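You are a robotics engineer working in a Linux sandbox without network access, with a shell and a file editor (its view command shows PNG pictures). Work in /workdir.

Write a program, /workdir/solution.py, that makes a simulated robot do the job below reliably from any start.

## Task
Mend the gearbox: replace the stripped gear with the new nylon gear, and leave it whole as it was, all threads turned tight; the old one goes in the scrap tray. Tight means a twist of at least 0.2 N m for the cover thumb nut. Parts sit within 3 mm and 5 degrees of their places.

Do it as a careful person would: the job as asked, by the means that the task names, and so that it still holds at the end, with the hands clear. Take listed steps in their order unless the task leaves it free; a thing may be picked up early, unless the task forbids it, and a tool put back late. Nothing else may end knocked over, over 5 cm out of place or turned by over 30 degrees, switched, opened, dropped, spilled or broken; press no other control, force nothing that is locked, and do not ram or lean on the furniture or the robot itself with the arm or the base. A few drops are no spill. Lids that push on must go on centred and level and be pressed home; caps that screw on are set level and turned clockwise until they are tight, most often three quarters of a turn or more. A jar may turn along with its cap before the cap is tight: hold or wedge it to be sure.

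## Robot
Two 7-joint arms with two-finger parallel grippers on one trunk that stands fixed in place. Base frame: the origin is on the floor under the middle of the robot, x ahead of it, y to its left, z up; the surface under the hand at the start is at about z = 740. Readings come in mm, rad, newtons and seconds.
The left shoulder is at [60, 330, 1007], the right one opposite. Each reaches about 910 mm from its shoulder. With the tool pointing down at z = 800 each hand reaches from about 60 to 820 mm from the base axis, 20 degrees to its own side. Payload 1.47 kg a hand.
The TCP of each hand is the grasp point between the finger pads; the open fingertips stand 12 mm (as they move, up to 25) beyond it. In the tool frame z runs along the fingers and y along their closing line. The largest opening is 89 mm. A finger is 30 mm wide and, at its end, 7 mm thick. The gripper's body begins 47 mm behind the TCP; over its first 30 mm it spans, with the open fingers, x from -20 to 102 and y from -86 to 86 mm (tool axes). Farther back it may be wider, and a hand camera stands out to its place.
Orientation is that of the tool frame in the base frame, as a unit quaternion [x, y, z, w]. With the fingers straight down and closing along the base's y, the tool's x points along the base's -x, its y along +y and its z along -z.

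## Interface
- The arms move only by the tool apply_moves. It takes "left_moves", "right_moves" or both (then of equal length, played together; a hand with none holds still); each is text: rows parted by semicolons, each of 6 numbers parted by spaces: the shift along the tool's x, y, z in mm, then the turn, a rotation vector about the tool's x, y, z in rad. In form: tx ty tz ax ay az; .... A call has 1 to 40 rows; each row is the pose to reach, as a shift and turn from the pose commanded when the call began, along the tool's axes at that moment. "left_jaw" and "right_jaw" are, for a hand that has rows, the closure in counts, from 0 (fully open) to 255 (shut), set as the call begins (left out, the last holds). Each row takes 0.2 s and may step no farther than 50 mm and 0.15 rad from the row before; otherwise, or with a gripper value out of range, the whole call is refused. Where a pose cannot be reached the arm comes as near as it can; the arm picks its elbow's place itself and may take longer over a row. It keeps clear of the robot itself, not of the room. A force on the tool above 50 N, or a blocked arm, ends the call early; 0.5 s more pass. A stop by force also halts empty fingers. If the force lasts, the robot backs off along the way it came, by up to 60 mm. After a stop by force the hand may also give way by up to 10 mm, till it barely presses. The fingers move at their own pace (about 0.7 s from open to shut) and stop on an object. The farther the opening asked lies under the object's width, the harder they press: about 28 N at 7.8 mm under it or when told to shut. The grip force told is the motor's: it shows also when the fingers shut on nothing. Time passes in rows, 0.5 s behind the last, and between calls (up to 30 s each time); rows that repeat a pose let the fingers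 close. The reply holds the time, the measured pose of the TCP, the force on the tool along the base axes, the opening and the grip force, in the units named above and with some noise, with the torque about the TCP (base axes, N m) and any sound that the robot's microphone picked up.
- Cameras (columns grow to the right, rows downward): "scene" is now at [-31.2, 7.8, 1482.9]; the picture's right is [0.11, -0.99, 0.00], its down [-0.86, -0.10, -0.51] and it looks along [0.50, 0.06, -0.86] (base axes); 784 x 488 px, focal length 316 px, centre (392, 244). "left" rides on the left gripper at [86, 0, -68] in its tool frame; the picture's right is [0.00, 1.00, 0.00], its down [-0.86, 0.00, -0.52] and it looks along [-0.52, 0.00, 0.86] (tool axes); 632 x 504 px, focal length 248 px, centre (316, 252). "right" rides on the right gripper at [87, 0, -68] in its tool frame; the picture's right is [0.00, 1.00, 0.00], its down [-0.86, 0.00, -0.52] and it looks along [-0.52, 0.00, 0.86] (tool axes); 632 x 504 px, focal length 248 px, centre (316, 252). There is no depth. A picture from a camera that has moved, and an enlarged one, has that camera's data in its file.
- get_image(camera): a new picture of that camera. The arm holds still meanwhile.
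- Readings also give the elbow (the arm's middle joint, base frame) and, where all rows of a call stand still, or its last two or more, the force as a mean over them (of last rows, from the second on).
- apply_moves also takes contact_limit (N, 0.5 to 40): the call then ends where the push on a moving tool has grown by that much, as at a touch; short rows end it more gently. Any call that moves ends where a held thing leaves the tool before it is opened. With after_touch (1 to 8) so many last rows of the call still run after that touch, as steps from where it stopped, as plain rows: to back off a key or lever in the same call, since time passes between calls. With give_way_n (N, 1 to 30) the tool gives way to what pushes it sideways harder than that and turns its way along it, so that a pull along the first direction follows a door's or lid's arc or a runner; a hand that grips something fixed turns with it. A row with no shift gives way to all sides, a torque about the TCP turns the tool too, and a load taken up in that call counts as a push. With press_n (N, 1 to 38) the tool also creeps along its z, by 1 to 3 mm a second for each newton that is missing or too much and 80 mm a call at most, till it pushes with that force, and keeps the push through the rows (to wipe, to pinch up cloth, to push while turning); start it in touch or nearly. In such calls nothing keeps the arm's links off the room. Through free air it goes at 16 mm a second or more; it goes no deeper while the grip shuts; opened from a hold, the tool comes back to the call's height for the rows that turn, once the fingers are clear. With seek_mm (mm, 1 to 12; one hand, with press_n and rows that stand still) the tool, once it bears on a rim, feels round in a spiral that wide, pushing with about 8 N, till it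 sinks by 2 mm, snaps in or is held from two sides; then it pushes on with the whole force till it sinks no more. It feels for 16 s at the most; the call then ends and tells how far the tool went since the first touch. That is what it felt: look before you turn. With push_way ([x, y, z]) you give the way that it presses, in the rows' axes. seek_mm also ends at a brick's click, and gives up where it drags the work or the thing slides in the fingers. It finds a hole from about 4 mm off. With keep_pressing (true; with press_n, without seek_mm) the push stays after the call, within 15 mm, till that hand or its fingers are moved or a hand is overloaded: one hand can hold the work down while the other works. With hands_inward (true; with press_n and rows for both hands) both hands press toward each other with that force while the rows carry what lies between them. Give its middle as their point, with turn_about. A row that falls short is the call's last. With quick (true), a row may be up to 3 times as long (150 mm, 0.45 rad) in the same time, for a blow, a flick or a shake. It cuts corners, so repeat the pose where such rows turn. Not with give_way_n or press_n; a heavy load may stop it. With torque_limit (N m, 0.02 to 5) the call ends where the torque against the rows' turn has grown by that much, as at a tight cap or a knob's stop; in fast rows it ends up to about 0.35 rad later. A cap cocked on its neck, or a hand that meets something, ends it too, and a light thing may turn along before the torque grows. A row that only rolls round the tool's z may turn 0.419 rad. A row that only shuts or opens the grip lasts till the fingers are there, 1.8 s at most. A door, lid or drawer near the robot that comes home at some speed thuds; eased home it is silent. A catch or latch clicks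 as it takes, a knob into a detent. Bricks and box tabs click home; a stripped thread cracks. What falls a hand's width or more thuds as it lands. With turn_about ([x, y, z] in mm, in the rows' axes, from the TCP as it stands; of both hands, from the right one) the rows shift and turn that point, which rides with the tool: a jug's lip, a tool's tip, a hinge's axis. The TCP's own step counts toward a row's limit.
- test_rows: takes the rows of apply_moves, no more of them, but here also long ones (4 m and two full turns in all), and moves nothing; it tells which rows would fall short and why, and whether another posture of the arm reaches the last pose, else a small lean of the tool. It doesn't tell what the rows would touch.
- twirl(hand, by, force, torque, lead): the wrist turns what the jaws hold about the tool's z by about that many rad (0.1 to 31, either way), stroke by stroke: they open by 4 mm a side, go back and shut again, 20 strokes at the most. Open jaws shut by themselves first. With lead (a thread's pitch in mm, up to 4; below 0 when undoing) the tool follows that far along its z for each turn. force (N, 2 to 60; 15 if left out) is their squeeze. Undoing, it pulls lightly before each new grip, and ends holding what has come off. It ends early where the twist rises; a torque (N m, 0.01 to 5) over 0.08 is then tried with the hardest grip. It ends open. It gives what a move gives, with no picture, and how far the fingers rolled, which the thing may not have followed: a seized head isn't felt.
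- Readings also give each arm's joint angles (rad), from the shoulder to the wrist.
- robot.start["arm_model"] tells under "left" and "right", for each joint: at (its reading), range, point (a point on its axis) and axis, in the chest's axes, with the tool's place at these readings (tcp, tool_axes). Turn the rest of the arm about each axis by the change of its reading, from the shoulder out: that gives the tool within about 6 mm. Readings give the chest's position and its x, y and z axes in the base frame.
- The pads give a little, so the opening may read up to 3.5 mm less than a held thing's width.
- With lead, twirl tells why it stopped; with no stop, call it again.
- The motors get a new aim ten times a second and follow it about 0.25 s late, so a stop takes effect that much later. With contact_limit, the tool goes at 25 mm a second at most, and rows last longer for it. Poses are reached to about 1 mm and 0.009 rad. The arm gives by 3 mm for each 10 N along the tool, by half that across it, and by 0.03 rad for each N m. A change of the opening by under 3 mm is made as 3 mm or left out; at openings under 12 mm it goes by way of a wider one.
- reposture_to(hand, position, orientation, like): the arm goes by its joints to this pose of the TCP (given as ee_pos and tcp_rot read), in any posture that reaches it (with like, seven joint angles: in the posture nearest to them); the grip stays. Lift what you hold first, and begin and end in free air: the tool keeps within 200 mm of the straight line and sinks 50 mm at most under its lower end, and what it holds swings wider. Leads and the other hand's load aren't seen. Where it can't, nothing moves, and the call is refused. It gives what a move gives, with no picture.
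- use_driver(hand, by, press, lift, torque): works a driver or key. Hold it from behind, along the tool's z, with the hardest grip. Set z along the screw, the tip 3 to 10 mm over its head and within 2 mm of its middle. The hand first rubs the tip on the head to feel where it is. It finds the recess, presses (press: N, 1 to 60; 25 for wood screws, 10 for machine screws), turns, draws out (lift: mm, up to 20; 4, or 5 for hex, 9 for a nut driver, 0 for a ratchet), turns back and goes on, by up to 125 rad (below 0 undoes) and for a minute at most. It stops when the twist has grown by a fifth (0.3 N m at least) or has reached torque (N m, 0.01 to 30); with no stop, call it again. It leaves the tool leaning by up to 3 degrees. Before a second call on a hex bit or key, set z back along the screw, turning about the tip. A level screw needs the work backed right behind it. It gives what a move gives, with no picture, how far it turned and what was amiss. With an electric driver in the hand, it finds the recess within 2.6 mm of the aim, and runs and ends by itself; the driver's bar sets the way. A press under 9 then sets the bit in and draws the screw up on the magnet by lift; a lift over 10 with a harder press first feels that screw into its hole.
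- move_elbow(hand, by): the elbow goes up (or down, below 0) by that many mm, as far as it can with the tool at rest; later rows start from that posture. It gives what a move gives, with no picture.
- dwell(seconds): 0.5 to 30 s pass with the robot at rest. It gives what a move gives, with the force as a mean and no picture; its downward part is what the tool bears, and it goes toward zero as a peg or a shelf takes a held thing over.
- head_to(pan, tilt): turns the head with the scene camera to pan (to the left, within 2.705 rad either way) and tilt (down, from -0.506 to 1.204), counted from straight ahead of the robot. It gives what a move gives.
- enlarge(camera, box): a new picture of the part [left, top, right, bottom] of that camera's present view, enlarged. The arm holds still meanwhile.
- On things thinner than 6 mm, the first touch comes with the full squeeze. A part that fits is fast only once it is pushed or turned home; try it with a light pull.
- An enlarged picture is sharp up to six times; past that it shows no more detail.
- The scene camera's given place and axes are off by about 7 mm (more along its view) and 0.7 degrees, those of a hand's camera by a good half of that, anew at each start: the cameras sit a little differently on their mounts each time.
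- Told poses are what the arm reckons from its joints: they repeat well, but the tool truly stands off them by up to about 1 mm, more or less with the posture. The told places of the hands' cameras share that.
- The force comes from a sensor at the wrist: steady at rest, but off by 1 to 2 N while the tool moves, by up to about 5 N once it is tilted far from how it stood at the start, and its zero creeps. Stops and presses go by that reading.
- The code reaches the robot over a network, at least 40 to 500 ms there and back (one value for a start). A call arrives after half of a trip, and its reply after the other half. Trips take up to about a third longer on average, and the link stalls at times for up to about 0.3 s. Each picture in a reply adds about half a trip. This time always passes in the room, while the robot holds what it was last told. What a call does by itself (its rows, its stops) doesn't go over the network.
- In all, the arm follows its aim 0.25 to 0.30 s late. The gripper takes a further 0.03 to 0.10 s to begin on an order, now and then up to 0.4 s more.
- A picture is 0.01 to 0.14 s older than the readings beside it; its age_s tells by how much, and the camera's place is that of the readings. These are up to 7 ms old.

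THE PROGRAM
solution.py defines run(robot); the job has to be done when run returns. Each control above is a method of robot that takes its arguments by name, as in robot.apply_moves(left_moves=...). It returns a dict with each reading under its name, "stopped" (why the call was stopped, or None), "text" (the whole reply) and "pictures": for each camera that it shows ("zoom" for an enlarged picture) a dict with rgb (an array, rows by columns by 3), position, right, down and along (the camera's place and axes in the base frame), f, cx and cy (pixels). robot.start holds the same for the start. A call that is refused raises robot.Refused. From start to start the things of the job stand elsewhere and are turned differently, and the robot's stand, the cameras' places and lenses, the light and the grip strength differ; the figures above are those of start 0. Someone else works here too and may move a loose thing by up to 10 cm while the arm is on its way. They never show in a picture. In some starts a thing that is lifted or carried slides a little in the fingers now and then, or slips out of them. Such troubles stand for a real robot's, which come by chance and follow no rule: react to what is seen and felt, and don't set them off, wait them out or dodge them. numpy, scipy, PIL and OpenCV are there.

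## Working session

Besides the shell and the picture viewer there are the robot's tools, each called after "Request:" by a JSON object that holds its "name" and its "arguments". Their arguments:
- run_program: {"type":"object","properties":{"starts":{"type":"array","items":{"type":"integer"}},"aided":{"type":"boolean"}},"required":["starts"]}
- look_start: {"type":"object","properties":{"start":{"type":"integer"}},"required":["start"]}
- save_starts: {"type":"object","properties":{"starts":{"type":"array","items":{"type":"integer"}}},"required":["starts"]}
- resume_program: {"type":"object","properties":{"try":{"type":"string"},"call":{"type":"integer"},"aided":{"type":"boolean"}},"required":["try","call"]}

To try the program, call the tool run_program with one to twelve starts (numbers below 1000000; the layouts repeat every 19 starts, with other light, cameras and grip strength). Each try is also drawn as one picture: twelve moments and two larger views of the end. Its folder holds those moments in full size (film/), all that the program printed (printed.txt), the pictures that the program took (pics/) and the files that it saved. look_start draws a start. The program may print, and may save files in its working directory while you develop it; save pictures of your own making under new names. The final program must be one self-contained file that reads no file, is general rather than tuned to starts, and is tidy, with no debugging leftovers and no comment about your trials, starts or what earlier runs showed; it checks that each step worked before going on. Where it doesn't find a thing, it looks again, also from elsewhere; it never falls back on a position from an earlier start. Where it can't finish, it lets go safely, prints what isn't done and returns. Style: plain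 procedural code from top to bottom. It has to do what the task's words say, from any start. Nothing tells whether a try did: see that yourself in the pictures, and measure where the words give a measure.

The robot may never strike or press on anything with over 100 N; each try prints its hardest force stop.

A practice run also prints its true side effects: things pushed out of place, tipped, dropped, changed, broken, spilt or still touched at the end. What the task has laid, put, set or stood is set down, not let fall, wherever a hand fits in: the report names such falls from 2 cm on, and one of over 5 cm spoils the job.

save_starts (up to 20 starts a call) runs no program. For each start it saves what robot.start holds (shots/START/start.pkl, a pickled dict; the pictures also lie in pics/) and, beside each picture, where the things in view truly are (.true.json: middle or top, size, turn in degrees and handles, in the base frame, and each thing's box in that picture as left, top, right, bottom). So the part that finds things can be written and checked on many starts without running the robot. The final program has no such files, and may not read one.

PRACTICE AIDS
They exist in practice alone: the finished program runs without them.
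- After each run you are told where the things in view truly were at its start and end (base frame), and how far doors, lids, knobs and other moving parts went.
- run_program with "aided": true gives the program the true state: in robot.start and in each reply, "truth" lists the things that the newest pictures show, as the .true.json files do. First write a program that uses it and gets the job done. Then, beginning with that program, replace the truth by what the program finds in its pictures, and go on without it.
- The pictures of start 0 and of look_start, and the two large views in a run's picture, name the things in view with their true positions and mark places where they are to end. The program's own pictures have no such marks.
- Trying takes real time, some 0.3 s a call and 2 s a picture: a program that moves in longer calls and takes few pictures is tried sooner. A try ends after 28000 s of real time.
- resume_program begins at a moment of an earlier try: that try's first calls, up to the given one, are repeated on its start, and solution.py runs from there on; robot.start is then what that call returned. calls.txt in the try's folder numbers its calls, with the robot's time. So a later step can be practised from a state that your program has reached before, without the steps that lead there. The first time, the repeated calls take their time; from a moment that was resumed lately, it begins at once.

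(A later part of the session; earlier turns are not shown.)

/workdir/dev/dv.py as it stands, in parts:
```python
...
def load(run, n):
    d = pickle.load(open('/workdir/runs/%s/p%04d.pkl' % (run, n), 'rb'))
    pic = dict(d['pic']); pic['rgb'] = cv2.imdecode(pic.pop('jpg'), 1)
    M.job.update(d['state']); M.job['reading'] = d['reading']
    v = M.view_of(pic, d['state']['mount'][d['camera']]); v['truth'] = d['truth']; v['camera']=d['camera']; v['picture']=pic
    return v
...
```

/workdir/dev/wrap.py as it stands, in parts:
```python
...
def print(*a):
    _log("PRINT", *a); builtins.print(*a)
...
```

```bash
cd /workdir && sed -n 820,1200p dev/main.py
```

```text
    return placed(pose, (0, 0, PARTS[name]["grip"] + TIP)), yawed(heading(pose[1])) @ DOWN


def grasp(hand, name, pose, position, axes):
    """Close the fingers on a part at this pose, with the tool at that one."""
    shape = PARTS[name]
    back = max(shape["height"] - shape["grip"] + 8, LOOSE_Z + TIP - position[2])
    travel(hand, position - back * axes[:, 2], axes, jaw_for(shape["opening"]))
    if move(hand, position, axes, 4.0, feel=5) and np.linalg.norm(tool_pose(hand)[0] - position) > 2.5:
        raise Setback("the fingers met something beside the %s" % name)
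    set_jaw(hand, SHUT)
    if abs(opening(hand) - shape["width"]) > 3:
        raise Setback("the fingers did not close on the %s" % name)
    reached, reached_axes = tool_pose(hand)
    part_axes = pose[1] if name == "cover" else leaning(pose[1][:, 2]) @ yawed(heading(axes))
    job["hold"] = ((pose[0] - reached) @ reached_axes * (1, 0, 1), axes.T @ part_axes)


def comes_free(hand):
    """Lift what the fingers hold gently; let go of it if it is fast."""
    position, axes = job["aim"][hand]
    top = min(position[2] + 32, clear_height(hand))
    if top > position[2] + 1 and move(hand, at_height(position, top), axes, 3.0, feel=7):
        release(hand)
        return False
    rise(hand, step=12.0)
    return True


def lift(hand, name):
    position, axes = tool_pose(hand)
    job["lies"][name] = (position + axes @ job["hold"][0], axes @ job["hold"][1])
    job["held"], job["held width"] = name, opening(hand)
    if not comes_free(hand):
        raise Setback("the %s is caught" % name)


def held_straight(name):
    """Whether the held part sits in the middle of the fingers and in line with them."""
    foot, axes = job["hold"]
    return abs(foot[0]) < 4 and tilt(DOWN @ axes) < 0.1 and abs(np.sin(heading(DOWN @ axes))) < 0.15


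def release(hand):
    name, job["held"] = job["held"], None
    set_jaw(hand, jaw_for(opening(hand) + 13))
    if name:
        position, axes = tool_pose(hand)
        job["lies"][name] = (position + axes @ job["hold"][0], axes @ job["hold"][1])
    rise(hand)


def see_hold(hand):
    """Measure how the held part sits between the fingers, where it may have slid or swung."""
    name = job["held"]
    shape = PARTS[name]
    position, axes = tool_pose(hand)
    foot, part_axes = position + axes @ job["hold"][0], axes @ job["hold"][1]
    view = close_view(hand, foot + UP * shape["height"] / 2, shape["radius"] + 14)
    roll = 0.1 * (name == "cover")
    trials = [(0, 0, 0, (2, 2, 1, 0, 0, roll))]
    trials += [(x, z, swing, (3, 2, 2, 0, 0.05, roll))
               for swing in (0, -0.12, 0.12) for z in (0, 4) for x in (0, -4, 4)]
    best = (None, 0.4)
    for x, z, swing, spread in trials:
        start = (foot + axes @ (x, 0, z), turn(axes[:, 1] * swing) @ part_axes)
        pose, share = fit(shape, [view], start, spread, axes)
        if share > best[1]:
            best = (pose, share)
        if best[1] > 0.65:
            break
    if not best[0]:
        raise Setback("the %s does not sit well in the fingers" % name)
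    job["hold"] = ((best[0][0] - position) @ axes, axes.T @ best[0][1])


def tool_for(foot, yaw):
    """The tool pose that stands the held part upright with this heading and its underside there."""
    axes = yawed(yaw) @ job["hold"][1].T
    return foot - axes @ job["hold"][0], axes


def foot_height(hand):
    return placed(tool_pose(hand), job["hold"][0])[2]


def set_down(hand, foot, yaw):
    """Lower the held part till it bears, then let go."""
    travel(hand, *tool_for(at_height(foot, LOOSE_Z), yaw))
    for _ in range(3):
        if not move(hand, *tool_for(at_height(foot, TABLE_Z - 4), yaw), 2.5, feel=3):
            break
        if foot_height(hand) < foot[2] + 4:
            break
    release(hand)


def spot_is_bare(hand, name, foot, yaw):
    """Look whether nothing lies on the board where the held part is to go."""
    look_from(hand, foot, yaw, beyond=20 + min(PARTS[name]["radius"], 35), z=clear_height(hand))
    view = close_view(hand, foot, PARTS[name]["radius"] + 25)
    x, y = np.mgrid[-80:81:2, -80:81:2]
    points = np.c_[x.ravel(), y.ravel(), np.zeros(x.size)]
    points = points[outside(footprint(name), (np.zeros(3), np.eye(3)), points) < 8]
    image = cv2.GaussianBlur(view["rgb"].astype(np.float32), (0, 0), 2) + 5
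    colours = sample(image, project(view, placed((foot, yawed(yaw)), points))[None])[0]
    brightness = colours.mean(1)
    hue = colours / brightness[:, None]
    odd = (np.abs(hue - np.median(hue, axis=0)).max(1) > 0.1) | (brightness < 0.5 * np.median(brightness))
    return odd.mean() < 0.02


def free_spots(hand, name):
    """Places on the board with room for a part and the fingers, the handiest first."""
    start = job["aim"][hand][0]
    edge = outline(footprint(name), 0, spacing=15.0)[:, :3]
    spots = []
    for x in np.arange(-90, 61, 15):
        for y in np.arange(-270, 271, 15):
            foot = placed(job["board"], (x, y, 0))
            yaw = easy_heading(hand, foot)
            rim = placed((foot, yawed(yaw)), edge)
            if 330 < stretch(hand, foot) < 620 and np.all(np.abs(rim - job["board"][0]) < (112, 288, 1)):
                room = room_around(np.vstack([rim, finger_points(foot, yaw, name)]), name)
                if room > 4:
                    spots.append((apart(foot, start) - 5 * min(room, 28), foot, yaw))
    return [spot[1:] for spot in sorted(spots, key=lambda spot: spot[0])]


def lay_aside(hand):
    """Set the held part down on a free place of the board."""
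    name = job["held"]
    taken = []
    for foot, yaw in free_spots(hand, name):
        if len(taken) < 6 and all(apart(foot, other) > 50 for other in taken):
            if spot_is_bare(hand, name, foot, yaw):
                set_down(hand, foot, yaw)
                return
            taken.append(foot)
    raise Stuck("there is no room on the board for the %s" % name)


def twirl(hand, by, **options):
    reply = job["robot"].twirl(hand=hand, by=by, lead=np.sign(by) * PITCH, force=25, **options)
    return take_reading(hand, reply)


def unscrew(hand, name):
    for _ in range(5):
        reply = twirl(hand, -31)
        if reply[hand + "_grasp_force"] > 5 and abs(opening(hand) - NUT["width"]) < 3:
            return
    raise Setback("the %s does not come off" % name)


def pick_up(name, *errands):
    """Pick a part up from wherever it is, with a hand that also reaches the errands' places."""
    if name in job["lies"] or name == "new gear":
        hand = find_part(name, *errands)
    if on_seat(name):
        hand = hand_for(seat_of(name)[0], *errands)
        locate_case(hand)
        pose = seat_of(name)
        if name in job["lies"]:
            pose = (at_height(pose[0], job["lies"][name][0][2]), pose[1])
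        grasp(hand, name, pose, *seated_grip(name, pose))
        if name in NUTS:
            unscrew(hand, name)
    else:
        pose = job["lies"][name]
        if tilt(pose[1]) > 0.7:
            raise Stuck("the %s has toppled" % name)
        grasp(hand, name, pose, *plan_grip(hand, name, pose))
    lift(hand, name)
    return hand


def take(name, *errands):
    """Pick a part up, laying it down for a fresh grip till it sits straight in the fingers."""
    for _ in range(4):
        hand = pick_up(name, *errands)
        if held_straight(name):
            return hand
        lay_aside(hand)
    raise Setback("the %s cannot be gripped straight" % name)


def recover():
    """After a setback: lay down what is held, and get the open hand clear."""
    hand = job["hand"]
    if job["held"]:
        if comes_free(hand):
            lay_aside(hand)
    elif job["aim"][hand][0][2] < clear_height(hand) - 2:
        if job["reading"][hand + "_grasp_force"] > 5:
            set_jaw(hand, jaw_for(opening(hand) + 13))
        rise(hand)


def persist(step, *arguments):
    """Do a step, again and again after setbacks."""
    for attempt in range(TRIES):
        try:
            if attempt:
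                recover()
            return step(*arguments)
        except Setback as trouble:
            print("Trying again:", trouble)
    raise Stuck("it went wrong %d times" % TRIES)


# ---------------------------------------------------------------- the steps of the job

def take_off(name):
    """Take a nut or the cover off the gearbox and lay it on the board."""
    if name in job["lies"]:
        find_part(name)
        pose = job["lies"][name]
        if pose[0][2] < BOARD_Z + 3 and tilt(pose[1]) < 0.1:
            return
    lay_aside(pick_up(name))


def scrap_old_gear():
    name = "stripped gear"
    hand = take(name, job["tray"][0])
    for z in (LOOK_Z + 15, 980):
        look_from(hand, job["tray"][0], easy_heading(hand, job["tray"][0]), beyond=25, z=z)
        tray = tray_in(wide_view(hand))
        if tray:
            break
    else:
        lay_aside(hand)
        find_tray()
        raise Setback("the scrap tray has been moved")
    job["tray"] = tray
    set_down(hand, tray[0] + UP * 4, easy_heading(hand, tray[0]))
    look_from(hand, tray[0], easy_heading(hand, tray[0]), beyond=25, z=LOOK_Z + 15)
    view = wide_view(hand)
    found = part_blobs(view, PARTS[name], tray[0] + UP * 16)
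    tray = tray_in(view)
    if not (found and tray and apart(found[0]["place"], tray[0]) < TRAY_HALF - 15):
        raise Setback("the stripped gear is not in the tray")


def fetch(name):
    """Measure the case and pick a part up with one and the same hand, so that its errors cancel."""
    hand = hand_for(job["lies"].get(name, job["case"])[0], seat_of(name)[0])
    locate_case(hand)
    if take(name, seat_of(name)[0]) != hand:
        locate_case(job["hand"])
    return job["hand"]


def put_on(hand, name, above_seat=0.0):
    """Lower the held part over its shaft or studs till it bears that far above its seat."""
    foot, axes = seat_of(name)
    foot = foot + UP * above_seat
    yaw = heading(axes) if name == "cover" else easy_heading(hand, foot)
    travel(hand, *tool_for(at_height(foot, CLEAR_Z), yaw))
    see_hold(hand)
    move(hand, *tool_for(at_height(foot, STUD_Z + 4), yaw), 4.0)
    if not move(hand, *tool_for(foot - UP * 4, yaw), 1.5, feel=4):
        raise Setback("the %s met nothing at its seat" % name)
    seeks = 2
    for _ in range(8):
        before = foot_height(hand)
        press(hand, 7)
        if foot_height(hand) < foot[2] + 1.5:
            break
        if foot_height(hand) > before - 2 and seeks:
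            press(hand, 8, seek_mm=4)
            seeks -= 1
    if not -3.5 < foot_height(hand) - foot[2] < 1.5:
        raise Setback("the %s does not go home" % name)


def check_seated(hand, name, above_seat=0.0):
    """Look whether a part sits level in its place on the case."""
    view = locate_case(hand)
    foot, axes = seat_of(name)
    foot = foot + UP * above_seat
    pose, share = fit(PARTS[name], [view], (foot, axes), (0.5, 0.5, 3, 0, 0, 0.03 * (name == "cover")))
    if share < 0.5 or np.linalg.norm(pose[0] - foot) > 3:
        raise Setback("the %s is not in its place" % name)


def fit_part(name):
    """Put the new gear or the cover in its place."""
    hand = fetch(name)
    put_on(hand, name)
    release(hand)
    check_seated(hand, name)
    del job["lies"][name]


def twist_reached(reply):
    """The twist at which a twirl stopped, in N m; 0 if it did not stop at one."""
    why = reply["stopped"] or ""
    told = re.search(r"([0-9.]+) N m", why)
    return TIGHTEN if "rose to the torque" in why else float(told.group(1)) if told else 0.0


def tighten(hand):
    """Turn a nut down till the twist shows that it is tight, and give it a last few strokes."""
    for _ in range(3):
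        for _ in range(4):
            reply = twirl(hand, 31, torque=TIGHTEN)
            if reply["stopped"]:
                break
        if twist_reached(reply) >= TIGHT_ENOUGH:
            twirl(hand, 4, torque=TIGHTEN)
            return True
        if "nothing" in (reply["stopped"] or ""):
            break
        if not reply["stopped"]:
            twirl(hand, -3)             # the twirl feels only a rising twist, so give it a fresh run-up
    return False


def screw_on(name):
    hand = fetch(name)
    put_on(hand, name, THREAD_RISE)
    release(hand)
    check_seated(hand, name, THREAD_RISE)
    foot, axes = seat_of(name)
    pose = (foot + UP * THREAD_RISE, axes)
    grasp(hand, name, pose, *seated_grip(name, (pose[0] - UP * 2, axes)))
    press(hand, 5)
    if not tighten(hand):
        raise Setback("the %s does not get tight" % name)
    check_seated(hand, name)
    del job["lies"][name]


def begin(robot):
    start = robot.start
    job.clear()
    job.update(robot=robot, aim={}, doubt={}, lens={}, lies={}, held=None, hand="right",
               mount={camera: np.zeros(6) for camera in ("scene", *SIDE)})
    for hand in SIDE:
        take_reading(hand, start)
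        position, axes = tool_pose(hand)
        picture = start["pictures"][hand]
        job["lens"][hand] = dict(picture, position=(picture["position"] - position) @ axes,
                                 **{key: picture[key] @ axes for key in ("right", "down", "along")})


def survey():
    find_gearbox()
    view = find_tray()
    for pose in candidates("new gear", view)[:1]:
        job["lies"]["new gear"] = pose


def run(robot):
    begin(robot)
    steps = [("find the gearbox", survey),
             *[("take the %s off" % name, take_off, name) for name in (*NUTS, "cover")],
             ("put the stripped gear in the scrap tray", scrap_old_gear),
             ("put the new gear in", fit_part, "new gear"),
             ("put the cover on", fit_part, "cover"),
             *[("screw the %s tight" % name, screw_on, name) for name in NUTS]]
    try:
        while steps:
            persist(*steps[0][1:])
            steps.pop(0)
        print("The gearbox is mended.")
    except (Stuck, robot.Refused) as trouble:
        print("Stopped, as %s. Not done: %s." % (trouble, "; ".join(step[0] for step in steps)))
    try:
        recover()
        for hand in SIDE:
            park(hand)
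    except (Setback, Stuck, robot.Refused) as trouble:
        print("The hands could not be cleared:", trouble)
```

```bash
cd /workdir && cat dev/wrap.py dev/lg.py dev/dv.py dev/elb.py dev/t_start.py; ls runs; ls shots shots/0 shots/0/pics
```

```text
# ---- development wrapper
import builtins, pickle, time as _time
_run = run
def _log(*a):
    with open("log.txt", "a") as f: builtins.print(*a, file=f)
def print(*a):
    _log("PRINT", *a); builtins.print(*a)
def _f(x):
    if isinstance(x, tuple) and len(x) == 2 and getattr(x[1], "shape", None) == (3, 3):
        return "(%s yaw %.1f tilt %.1f)" % (np.round(x[0], 1), np.degrees(heading(x[1])), np.degrees(tilt(x[1])))
    if isinstance(x, tuple): return "(" + ", ".join(_f(y) for y in x) + ")"
    if isinstance(x, dict): return "{}"
    if isinstance(x, list): return "[%d]" % len(x)
    if isinstance(x, (float, np.floating)): return "%.2f" % x
    if isinstance(x, np.ndarray): return str(np.round(x, 1)) if x.size < 8 else "arr"
    return str(x)
def _trace(name, pre=False):
    fn = globals()[name]
    def g(*a, **k):
        if pre: _log("==", name, *[x for x in a if isinstance(x, str)])
        r = fn(*a, **k)
        if not pre: _log("   ", name, *[x for x in a if isinstance(x, str)], "->", _f(r))
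        if name == "see_hold": _log("    HOLD", np.round(job["hold"][0], 2), np.round(np.degrees(turn_vector(job["hold"][1] @ DOWN)), 1))
        if name == "calibrate": _log("    MOUNT", np.round(job["mount"][a[0]], 4).tolist(), _f(job["case"]))
        return r
    globals()[name] = g
for _n in ("fit", "match_outline", "measure", "tray_in", "spot_is_bare", "see_hold", "calibrate"): _trace(_n)
for _n in ("take_off", "scrap_old_gear", "fit_part", "screw_on", "recover", "find_part", "locate_case", "put_on", "check_seated", "lay_aside", "grasp", "plan_grip"): _trace(_n, True)
class _Robot:
    def __init__(self, r):
        self._r = r; self.start = r.start; self.Refused = r.Refused; self.n = 0; self.last = {}
    def __getattr__(self, name):
        def call(**k):
            state = {a: b for a, b in job.items() if a not in ("robot", "lens", "reading")}
            r = getattr(self._r, name)(**k); self.n += 1
            hand = k.get("hand") or ("left" if "left_moves" in k else "right")
            if name == "test_rows": _log("#%d" % self.n, "test", r["text"][:150])
            elif "left_ee_pos" in r:
                extra = [l for l in r["text"].split("\n") if not l.startswith(("left", "right", "chest", "head", "time", "stopped"))]
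                _log("#%d" % self.n, name[:5], hand[0], "t%.0f" % r["time"], r[hand + "_ee_pos"], "h%.0f" % np.degrees(heading(Rotation.from_quat(r[hand + "_tcp_rot"]).as_matrix())),
                     "F", r[hand + "_ft_force"], "w", r[hand + "_width"], "g", r[hand + "_grasp_force"], "el", [int(x) for x in r[hand + "_elbow"][:2]],
                     {a: b for a, b in k.items() if "moves" not in a and a != "hand"} or "", (r["stopped"] or "").split(";")[0][-90:], extra or "")
            else:
                _log("#%d" % self.n, name, k.get("camera"))
                pic = dict(list(r["pictures"].values())[0])
                pic["jpg"] = cv2.imencode(".png", pic.pop("rgb"))[1]
                pickle.dump({"pic": pic, "state": state, "reading": {a: b for a, b in job["reading"].items() if a != "pictures"}, "camera": k.get("camera"), "truth": r.get("truth")}, open("p%04d.pkl" % self.n, "wb"))
                for t in r.get("truth") or []:
                    key = (t["name"], tuple(t.get("centre", ())), t["yaw"], t.get("tilt"))
                    if key not in self.last and "centre" in t and any(w in t["name"] for w in ("gear ", " gear", "nut", "tray")):
                        self.last[key] = 1; _log("      TRUE", t["name"], t["centre"], "yaw", t["yaw"], "tilt", t["tilt"], t["foot_top_z"])
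            return r
        return call
def run(robot):
    _run(_Robot(robot))
import sys,re
run=sys.argv[1]; a=int(sys.argv[2]); b=int(sys.argv[3]); full=len(sys.argv)>4
n=0
for l in open('/workdir/runs/%s/log.txt'%run):
    l=l.rstrip()
    m=re.match(r'#(\d+)',l)
    if m: n=int(m.group(1))
    if a<=n<=b:
        if not full and re.match(r"#\d+ apply .*el \[[-0-9, ]*\] *(\{'[a-z]*_jaw': \d{1,2}\})? *$",l): continue
        if not full and 'match_outline' in l: continue
        l=l.replace("the force on the tool changed by as much as was asked","TOUCH").replace("np.float64","").replace("'","").replace("stopped in ","").replace(" hand)",")").replace("fingers rolled","roll").replace("contact_limit","cl").replace(", force: 25","")
        l=re.sub(r' el \[[-0-9, ]*\]','',l) if not full else l
        print(re.sub(r' +',' ',l)[:230])
import sys, pickle, glob, numpy as np, cv2
sys.path.insert(0,'/workdir/dev')
import main as M
def load(run, n):
    d = pickle.load(open('/workdir/runs/%s/p%04d.pkl' % (run, n), 'rb'))
    pic = dict(d['pic']); pic['rgb'] = cv2.imdecode(pic.pop('jpg'), 1)
    M.job.update(d['state']); M.job['reading'] = d['reading']
    v = M.view_of(pic, d['state']['mount'][d['camera']]); v['truth'] = d['truth']; v['camera']=d['camera']; v['picture']=pic
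    return v
def draw(v, shape=None, pose=None, colour=None, img=None, col=(0,255,0)):
    img = np.ascontiguousarray(v['rgb'][..., ::-1]).copy() if img is None else img
    if colour:
        m = M.colour_mask(v, colour).astype(np.uint8)
        cv2.drawContours(img, cv2.findContours(m, cv2.RETR_LIST, cv2.CHAIN_APPROX_NONE)[0], -1, (0,255,255), 1)
    if pose is not None:
        pts = shape['edges'][:, :3]
        if 'body' in shape: pts = np.vstack([pts, shape['body']])
        for p in M.project(v, M.placed(pose, pts)):
            if abs(p).max()<5000: cv2.circle(img, (int(p[0]), int(p[1])), 1, col, -1)
    return img
def sheet(imgs, cols=3, w=520, out='/workdir/pics/m.png', labels=None):
    tiles=[]
    for i,im in enumerate(imgs):
        s=min(w/im.shape[1], w*0.85/im.shape[0]); t=np.zeros((int(w*0.85),w,3),np.uint8)
        r=cv2.resize(im,(int(im.shape[1]*s),int(im.shape[0]*s)),interpolation=cv2.INTER_AREA); t[:r.shape[0],:r.shape[1]]=r
        if labels: cv2.putText(t,str(labels[i]),(4,18),0,0.6,(255,0,255),2)
        tiles.append(t)
    while len(tiles)%cols: tiles.append(np.zeros_like(tiles[0]))
    cv2.imwrite(out,np.vstack([np.hstack(tiles[i:i+cols]) for i in range(0,len(tiles),cols)]))
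if __name__=='__main__':
    run=sys.argv[1]; ns=[int(a) for a in sys.argv[2:] if a.isdigit()]; c=[a for a in sys.argv[2:] if not a.isdigit()]
    sheet([draw(load(run,n),colour=c[0] if c else None) for n in ns], cols=min(3,len(ns)), labels=ns)
import re,sys,pickle,glob
YC={0:-60,1:-60,2:90,3:-10,4:90,5:-60,6:-10,7:40,8:-60,9:-60,10:90,11:-60,12:-60,13:-10,14:-110,15:-10,16:-10,17:-60,18:-110}
for f in sorted(glob.glob('/workdir/runs/%s_start*/log.txt'%sys.argv[1])):
    s=int(re.search(r'start(\d+)',f).group(1)); yc=YC[s%19]
    best={}
    for l in open(f):
        m=re.match(r'#(\d+) (\w+) r t\d+ \[([-0-9., ]*)\] h(-?\d+).* el \[(-?\d+), (-?\d+)\]',l)
        if m:
            k=m.group(2); p=[float(x) for x in m.group(3).split(',')]
            if k=='apply' and p[2]>990: k='park'
            d=int(m.group(6))-yc
            if d<best.get(k,(0,))[0]: best[k]=(d,'#'+m.group(1),int(p[0]),int(p[1]-yc),m.group(4))
    st=pickle.load(open('/workdir/shots/%d/start.pkl'%(s%19),'rb'))
    print(s,yc,'start',[int(x) for x in st['right_ee_pos']],int(st['right_elbow'][1]-yc),{k:v for k,v in best.items() if k in('twirl','apply')}, 'leant' in open(f).read())
import sys,pickle,json; sys.path.insert(0,'dev')
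from main import *
import glob
for d in sorted(glob.glob('shots/*'),key=lambda s:int(s.split('/')[1])):
    st=pickle.load(open(d+'/start.pkl','rb'))
    T={t['name']:np.array(t.get('centre',[0,0,0])) for t in json.load(open(d+'/pics/000_scene.true.json'))['things']}
    v=view_of(st['pictures']['scene'])
    job.update(board=(at_height(T['gear cover'],BOARD_Z),np.eye(3)),lies={},case=(at_height(T['gear cover'],CASE_Z),np.eye(3)))
    tr=tray_in(v)
    print(d,[(np.round(c-T['gear cover'])[:2].tolist(),round(y,2)) for c,y in nut_pairs(v)],'tray',tr and np.round(tr[0]-T['scrap tray'])[:2],'gear',[np.round(p[0]-T['new nylon gear'])[:2].tolist() for p in candidates('new gear',v)])
002_start0
003_start0
004_start0
005_start0
006_start0
007_start0
008_start0
008_start11
008_start18
008_start2
008_start4
008_start5
009_start0
009_start11
009_start4
009_start5
010_start0
011_start0
012_start0
013_start0
013_start2
013_start4
014_start0
014_start11
014_start14
014_start2
014_start4
014_start5
015_start11
016_start1
016_start10
016_start11
016_start12
016_start13
016_start3
016_start4
016_start5
016_start6
016_start7
016_start8
016_start9
017_start13
shots:
0
1
10
11
12
13
14
15
16
17
18
2
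3
4
5
6
7
8
9

shots/0:
pics
start.pkl

shots/0/pics:
000_left.json
000_left.png
000_left.true.json
000_right.json
000_right.png
000_right.true.json
000_scene.json
000_scene.png
000_scene.true.json
```

View /workdir/start0/pics/000_scene.png

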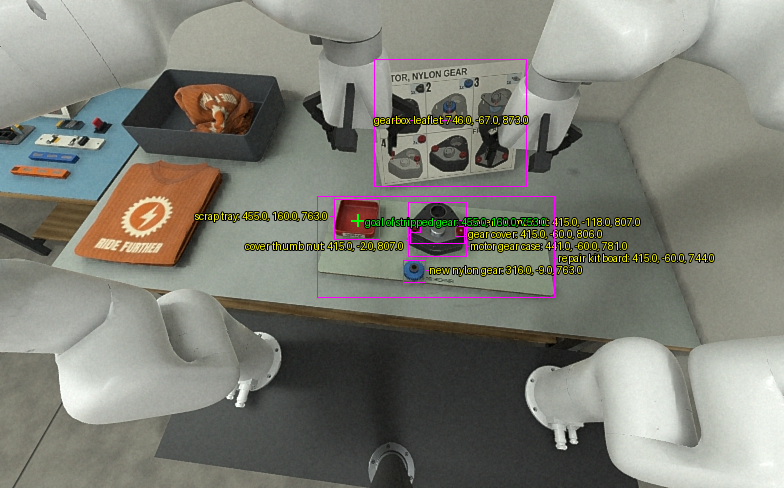

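```bash
cd /workdir && python3 dev/elb.py 016; grep -n -B2 -A2 -h "leant\|blocked" runs/016_start7/log.txt | cut -c1-330 | head -30
```

```text
1 -60 start [412, -209, 1027] -409 {'apply': (-290, '#74', 584, -138, '-1'), 'twirl': (-249, '#59', 463, 57, '50')} False
10 90 start [446, -121, 1050] -424 {'apply': (-406, '#143', 399, -200, '-69')} True
11 -60 start [513, -337, 1002] -446 {'apply': (-538, '#120', 271, -149, '-0'), 'twirl': (-378, '#184', 414, -56, '-137')} True
12 -60 start [409, -216, 1064] -411 {'apply': (-360, '#13', 478, 1, '-0'), 'twirl': (-243, '#41', 415, -58, '-1')} False
13 -10 start [418, -197, 1058] -444 {'apply': (-344, '#57', 464, -58, '50'), 'twirl': (-336, '#55', 465, -58, '50')} False
3 -10 start [415, -203, 1044] -452 {'apply': (-445, '#122', 349, -213, '-0'), 'twirl': (-356, '#41', 464, -59, '50')} True
4 90 start [459, -58, 1003] -388 {'apply': (-304, '#19', 515, -1, '0')} False
5 -60 start [396, -239, 1078] -428 {'apply': (-301, '#76', 624, -150, '-5'), 'twirl': (-281, '#40', 564, -58, '30')} False
6 -10 start [435, -157, 1037] -400 {'apply': (-299, '#45', 337, -104, '0'), 'twirl': (-284, '#41', 414, -59, '20')} False
7 40 start [431, -168, 1070] -463 {'apply': (-368, '#52', 552, -151, '0'), 'twirl': (-351, '#50', 515, -59, '40')} True
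8 -60 start [356, -162, 1110] -369 {'apply': (-301, '#77', 580, -149, '-4'), 'twirl': (-293, '#40', 514, -57, '40')} False
9 -60 start [465, -310, 1029] -383 {'apply': (-291, '#73', 569, -157, '-3'), 'twirl': (-248, '#58', 463, 57, '51')} False
1:#1 apply r t2 [388.5, -239.8, 1056.6] h-7 F [-0.1, -0.1, 0.0] w 88.9 g 0.1 el [37, -480]  stopped in row 4 (right hand): the arm was blocked ['the right forearm leant on something, up to 114 N', 'hardest press of base, trunk or arm so far: 111 N', 'stops so far: 1']
2:PRINT Looking again: the right arm was stopped in row 4 (right hand): the arm was blocked; the commanded pose is now the measured one
3-#2 apply l t4 [339.8, 329.0, 1040.3] h17 F [0.0, 0.0, 0.2] w 88.9 g 0.1 el [-45, 503]   ['hardest press of base, trunk or arm so far: 111 N', 'stops so far: 1']
4-#3 move_ l t6 [339.5, 328.5, 1040.4] h17 F [-0.2, -0.1, -0.1] w 88.9 g 0.0 el [-81, 398] {'by': 150}  ['hardest press of base, trunk or arm so far: 111 N', 'stops so far: 1']
5:#4 apply r t8 [382.1, -251.0, 1054.6] h-8 F [0.1, 0.0, -0.1] w 88.9 g 0.1 el [23, -478]  stopped in row 2 (right hand): the arm was blocked (forearm on something outside) ['the right forearm leant on something, up to 38 N', 'hardest press of base, trunk or arm so far: 111 N', 'stops so far: 2']
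6:PRINT Trying again: the right arm was stopped in row 2 (right hand): the arm was blocked (forearm on something outside); the commanded pose is now the measured one
7-== recover
8:#5 apply r t9 [376.5, -262.0, 1052.8] h-9 F [-0.1, -0.1, 0.0] w 88.9 g 0.0 el [7, -474]  stopped in row 2 (right hand): the arm was blocked (forearm on something outside) ['the right forearm leant on something, up to 32 N', 'hardest press of base, trunk or arm so far: 111 N', 'stops so far: 3']
9:PRINT Looking again: the right arm was stopped in row 2 (right hand): the arm was blocked (forearm on something outside); the commanded pose is now the measured one
10:#6 apply r t11 [366.6, -277.4, 1049.2] h-11 F [0.0, 0.0, 0.1] w 88.9 g 0.0 el [-10, -472]  stopped in row 2 (right hand): the arm was blocked (forearm on something outside) ['the right forearm leant on something, up to 48 N', 'hardest press of base, trunk or arm so far: 111 N', 'stops so far: 4']
11:PRINT Trying again: the right arm was stopped in row 2 (right hand): the arm was blocked (forearm on something outside); the commanded pose is now the measured one
12-== recover
13:#7 apply r t12 [358.6, -295.6, 1045.8] h-13 F [0.0, 0.1, -0.1] w 88.9 g 0.0 el [-23, -479]  stopped in row 2 (right hand): the arm was blocked ['the right forearm leant on something, up to 26 N', 'hardest press of base, trunk or arm so far: 111 N', 'stops so far: 5']
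14:PRINT Looking again: the right arm was stopped in row 2 (right hand): the arm was blocked; the commanded pose is now the measured one
15:#8 apply r t14 [354.1, -300.4, 1044.7] h-14 F [0.1, -0.2, -0.1] w 88.9 g 0.0 el [-35, -466]  stopped in row 1 (right hand): the arm was blocked (forearm on something outside) ['the right forearm leant on something, up to 58 N', 'hardest press of base, trunk or arm so far: 111 N', 'stops so far: 6']
16:PRINT Trying again: the right arm was stopped in row 1 (right hand): the arm was blocked (forearm on something outside); the commanded pose is now the measured one
17-== recover
18:#9 apply r t16 [341.1, -329.3, 1040.9] h-17 F [0.1, 0.1, -0.1] w 88.9 g 0.1 el [-57, -476]  stopped in row 1 (right hand): the arm was blocked ['the right forearm leant on something, up to 12 N', 'hardest press of base, trunk or arm so far: 111 N', 'stops so far: 7']
19:PRINT Looking again: the right arm was stopped in row 1 (right hand): the arm was blocked; the commanded pose is now the measured one
20-#10 get_image scene
21-      TRUE new nylon gear [432.0, -92.0, 763.0] yaw -9.0 tilt 0 [749.0, 777.0]
```

```bash
cd /workdir && python3 - <<'E'
import pickle
st=pickle.load(open('shots/0/start.pkl','rb'))
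import pprint
pprint.pprint(st['arm_model'],width=200)
print([k for k in st])
E
cat shots/0/pics/000_scene.true.json | head -c 2500
```

```text
{'left': {'at': [0.88366, -0.29706, -0.21782, 1.92894, -0.06301, 1.50378, -2.46144],
          'axis': [[0.0, 0.0, -1.0], [0.7731, 0.6343, 0.0], [0.1856, -0.2263, -0.9562], [0.6238, 0.779, -0.0632], [-0.7761, 0.627, 0.0676], [0.6284, 0.7779, -0.0004], [0.0007, 0.0, 1.0]],
          'point': [[60.0, 330.0, 0.0], [60.0, 330.0, 0.0], [5.6, 396.3, 280.2], [45.5, 365.6, 295.2], [318.4, 151.4, 349.2], [318.4, 151.4, 349.2], [377.5, 103.6, 252.2]],
          'range': [[-3.05433, 3.05433], [-2.02458, 2.05949], [-3.05433, 3.05433], [-0.05236, 3.15905], [-3.05433, 3.05433], [-1.65806, 3.10669], [-3.05433, 3.05433]],
          'slides': [False, False, False, False, False, False, False],
          'tcp': [377.4, 103.6, 102.4],
          'tool_axes': [[-1.0, -0.0007, 0.0007], [-0.0007, 1.0, 0.0], [-0.0007, 0.0, -1.0]]},
 'right': {'at': [1.46014, -0.47386, -0.86464, 2.07397, -0.36111, 1.39906, -2.42374],
           'axis': [[0.0, 0.0, 1.0], [-0.9939, 0.1104, 0.0], [-0.0504, -0.4536, 0.8898], [-0.5702, 0.7445, 0.3472], [0.7426, 0.6479, -0.1697], [-0.6575, 0.7534, -0.001], [0.0015, 0.0, -1.0]],
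           'point': [[60.0, -330.0, 0.0], [60.0, -330.0, 0.0], [45.2, -462.9, 260.7], [88.3, -437.2, 276.3], [369.9, -227.8, 289.6], [369.9, -227.8, 289.6], [427.3, -177.8, 192.7]],
           'range': [[-3.05433, 3.05433], [-2.02458, 2.05949], [-3.05433, 3.05433], [-0.05236, 3.15905], [-3.05433, 3.05433], [-1.65806, 3.10669], [-3.05433, 3.05433]],
           'slides': [False, False, False, False, False, False, False],
           'tcp': [427.5, -177.8, 42.9],
           'tool_axes': [[-1.0, 0.0004, -0.0015], [0.0004, 1.0, 0.0], [0.0015, 0.0, -1.0]]}}
['stopped', 'text', 'time', 'left_ee_pos', 'left_tcp_rot', 'left_ft_force', 'left_ft_torque', 'left_width', 'left_grasp_force', 'left_joint angles', 'left_elbow', 'right_ee_pos', 'right_tcp_rot', 'right_ft_force', 'right_ft_torque', 'right_width', 'right_grasp_force', 'right_joint angles', 'right_elbow', 'chest position', 'chest axes', 'head pan, tilt', 'pictures', 'arm_model']
{"time_s": 0.0, "things": [{"name": "new nylon gear", "centre": [316.0, -9.0, 763.0], "size": [53.0, 53.0, 28.0], "yaw": -52.0, "tilt": 0, "foot_top_z": [749.0, 777.0], "box": [403, 260, 425, 282]}, {"name": "gear cover", "centre": [415.0, -60.0, 806.0], "size": [140.0, 70.0, 23.0], "yaw": -90.0, "tilt": 0, "foot_top_z": [795.0, 818.0], "box": [410, 220, 464, 243]}, {"name": "cover thumb nut", "centre": [415.0, -2.0, 807.0], "size": [25.0, 25.0, 14.0], "yaw": -90.0, "tilt": 0, "foot_top_z": [800.0, 814.0], "box": [410, 222, 420, 232]}, {"name": "cover thumb nut", "centre": [415.0, -118.0, 807.0], "size": [25.0, 25.0, 14.0], "yaw": -90.0, "tilt": 0, "foot_top_z": [800.0, 814.0], "box": [455, 226, 466, 236]}, {"name": "mend scrap", "top": [455.0, 160.0, 753.0], "size": [104.0, 104.0], "yaw": -90.0}, {"name": "motor gear case", "centre": [441.0, -60.0, 781.0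], "size": [148.0, 144.0, 64.0], "yaw": -90.0, "tilt": 0, "foot_top_z": [749.0, 813.0], "box": [408, 202, 466, 256]}, {"name": "repair kit board", "centre": [415.0, -60.0, 744.0], "size": [600.0, 250.0, 9.0], "yaw": -90.0, "tilt": 0, "foot_top_z": [740.0, 749.0], "box": [317, 196, 554, 297]}, {"name": "scrap tray", "centre": [455.0, 160.0, 763.0], "size": [110.0, 110.0, 28.0], "yaw": -90.0, "tilt": 0, "foot_top_z": [749.0, 777.0], "box": [334, 199, 379, 239]}, {"name": "gearbox leaflet", "centre": [746.0, -67.0, 873.0], "size": [420.0, 193.0, 265.0], "yaw": -74.0, "tilt": 0, "foot_top_z": [740.0, 1005.0], "box": [374, 59, 526, 186]}]}
```

```bash
cd /workdir && for r in runs/*/log.txt; do n=$(grep -c "left the tool\|slipped" $r); [ $n -gt 0 ] && echo $r $n; done; for r in 016_start4 016_start9 014_start4; do echo $r; grep -B4 -A3 "left the tool" runs/$r/log.txt | cut -c1-200; done
```

```text
runs/014_start4/log.txt 2
runs/016_start4/log.txt 2
runs/016_start9/log.txt 2
016_start4
#95 apply l t533 [514.6, 90.1, 820.8] h0 F [0.0, -0.4, 0.2] w 38.0 g 0.2 el [204, 285] {'contact_limit': 5}  
#96 apply l t536 [514.6, 90.4, 821.1] h0 F [0.2, 0.9, 0.4] w 23.9 g 28.2 el [203, 285] {'left_jaw': 255}  
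#97 apply l t539 [514.2, 89.9, 853.0] h0 F [-0.1, -0.3, -0.8] w 23.9 g 28.3 el [188, 289] {'contact_limit': 7}  
#98 apply l t540 [514.1, 89.9, 869.4] h0 F [-0.3, -0.2, -0.8] w 23.9 g 28.0 el [180, 290]   
#99 apply l t543 [583.6, 312.8, 879.9] h14 F [-0.2, -0.7, 0.4] w 0.0 g 21.8 el [190, 337]  stopped in row 10 (left hand): the held thing left the tool 
PRINT Trying again: the stripped gear slipped out of the fingers
== recover
== scrap_old_gear
016_start9
#86 apply l t496 [464.4, -59.0, 820.3] h0 F [0.2, 0.4, -0.1] w 38.0 g 0.0 el [202, 215] {'contact_limit': 5}  
#87 apply l t498 [464.7, -59.6, 820.8] h1 F [-0.3, -1.7, 0.1] w 23.9 g 26.3 el [202, 215] {'left_jaw': 255}  
#88 apply l t501 [464.5, -58.9, 853.0] h1 F [0.2, 0.2, -1.5] w 23.9 g 26.8 el [189, 220] {'contact_limit': 7}  
#89 apply l t502 [465.1, -59.5, 870.4] h1 F [0.1, 0.3, -0.3] w 22.0 g 2.4 el [184, 225]   
#90 apply l t503 [466.4, -52.6, 870.2] h1 F [0.2, 0.7, -0.5] w 0.0 g 22.1 el [184, 228]  stopped in row 1 (left hand): the held thing left the tool 
PRINT Trying again: the stripped gear slipped out of the fingers
== recover
== scrap_old_gear
014_start4
#75 apply l t494 [513.9, 90.7, 827.8] h0 F [-0.2, -0.2, 0.2] w 56.5 g 0.1 el [198, 283] {'contact_limit': 5}  
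#76 apply l t496 [513.9, 90.7, 828.1] h0 F [-0.2, -0.3, 0.4] w 39.9 g 27.3 el [198, 283] {'left_jaw': 255}  
#77 apply l t499 [514.6, 90.1, 859.6] h0 F [0.0, -0.2, 0.2] w 39.7 g 1.2 el [183, 286] {'contact_limit': 12}  
== lay_aside left
#78 apply l t500 [512.9, 85.7, 858.5] h0 F [-0.1, 0.2, 0.3] w 0.0 g 22.6 el [185, 284]  stopped in row 1 (left hand): the held thing left the tool 
PRINT Trying again: the cover slipped out of the fingers
== recover
== take_off cover
```

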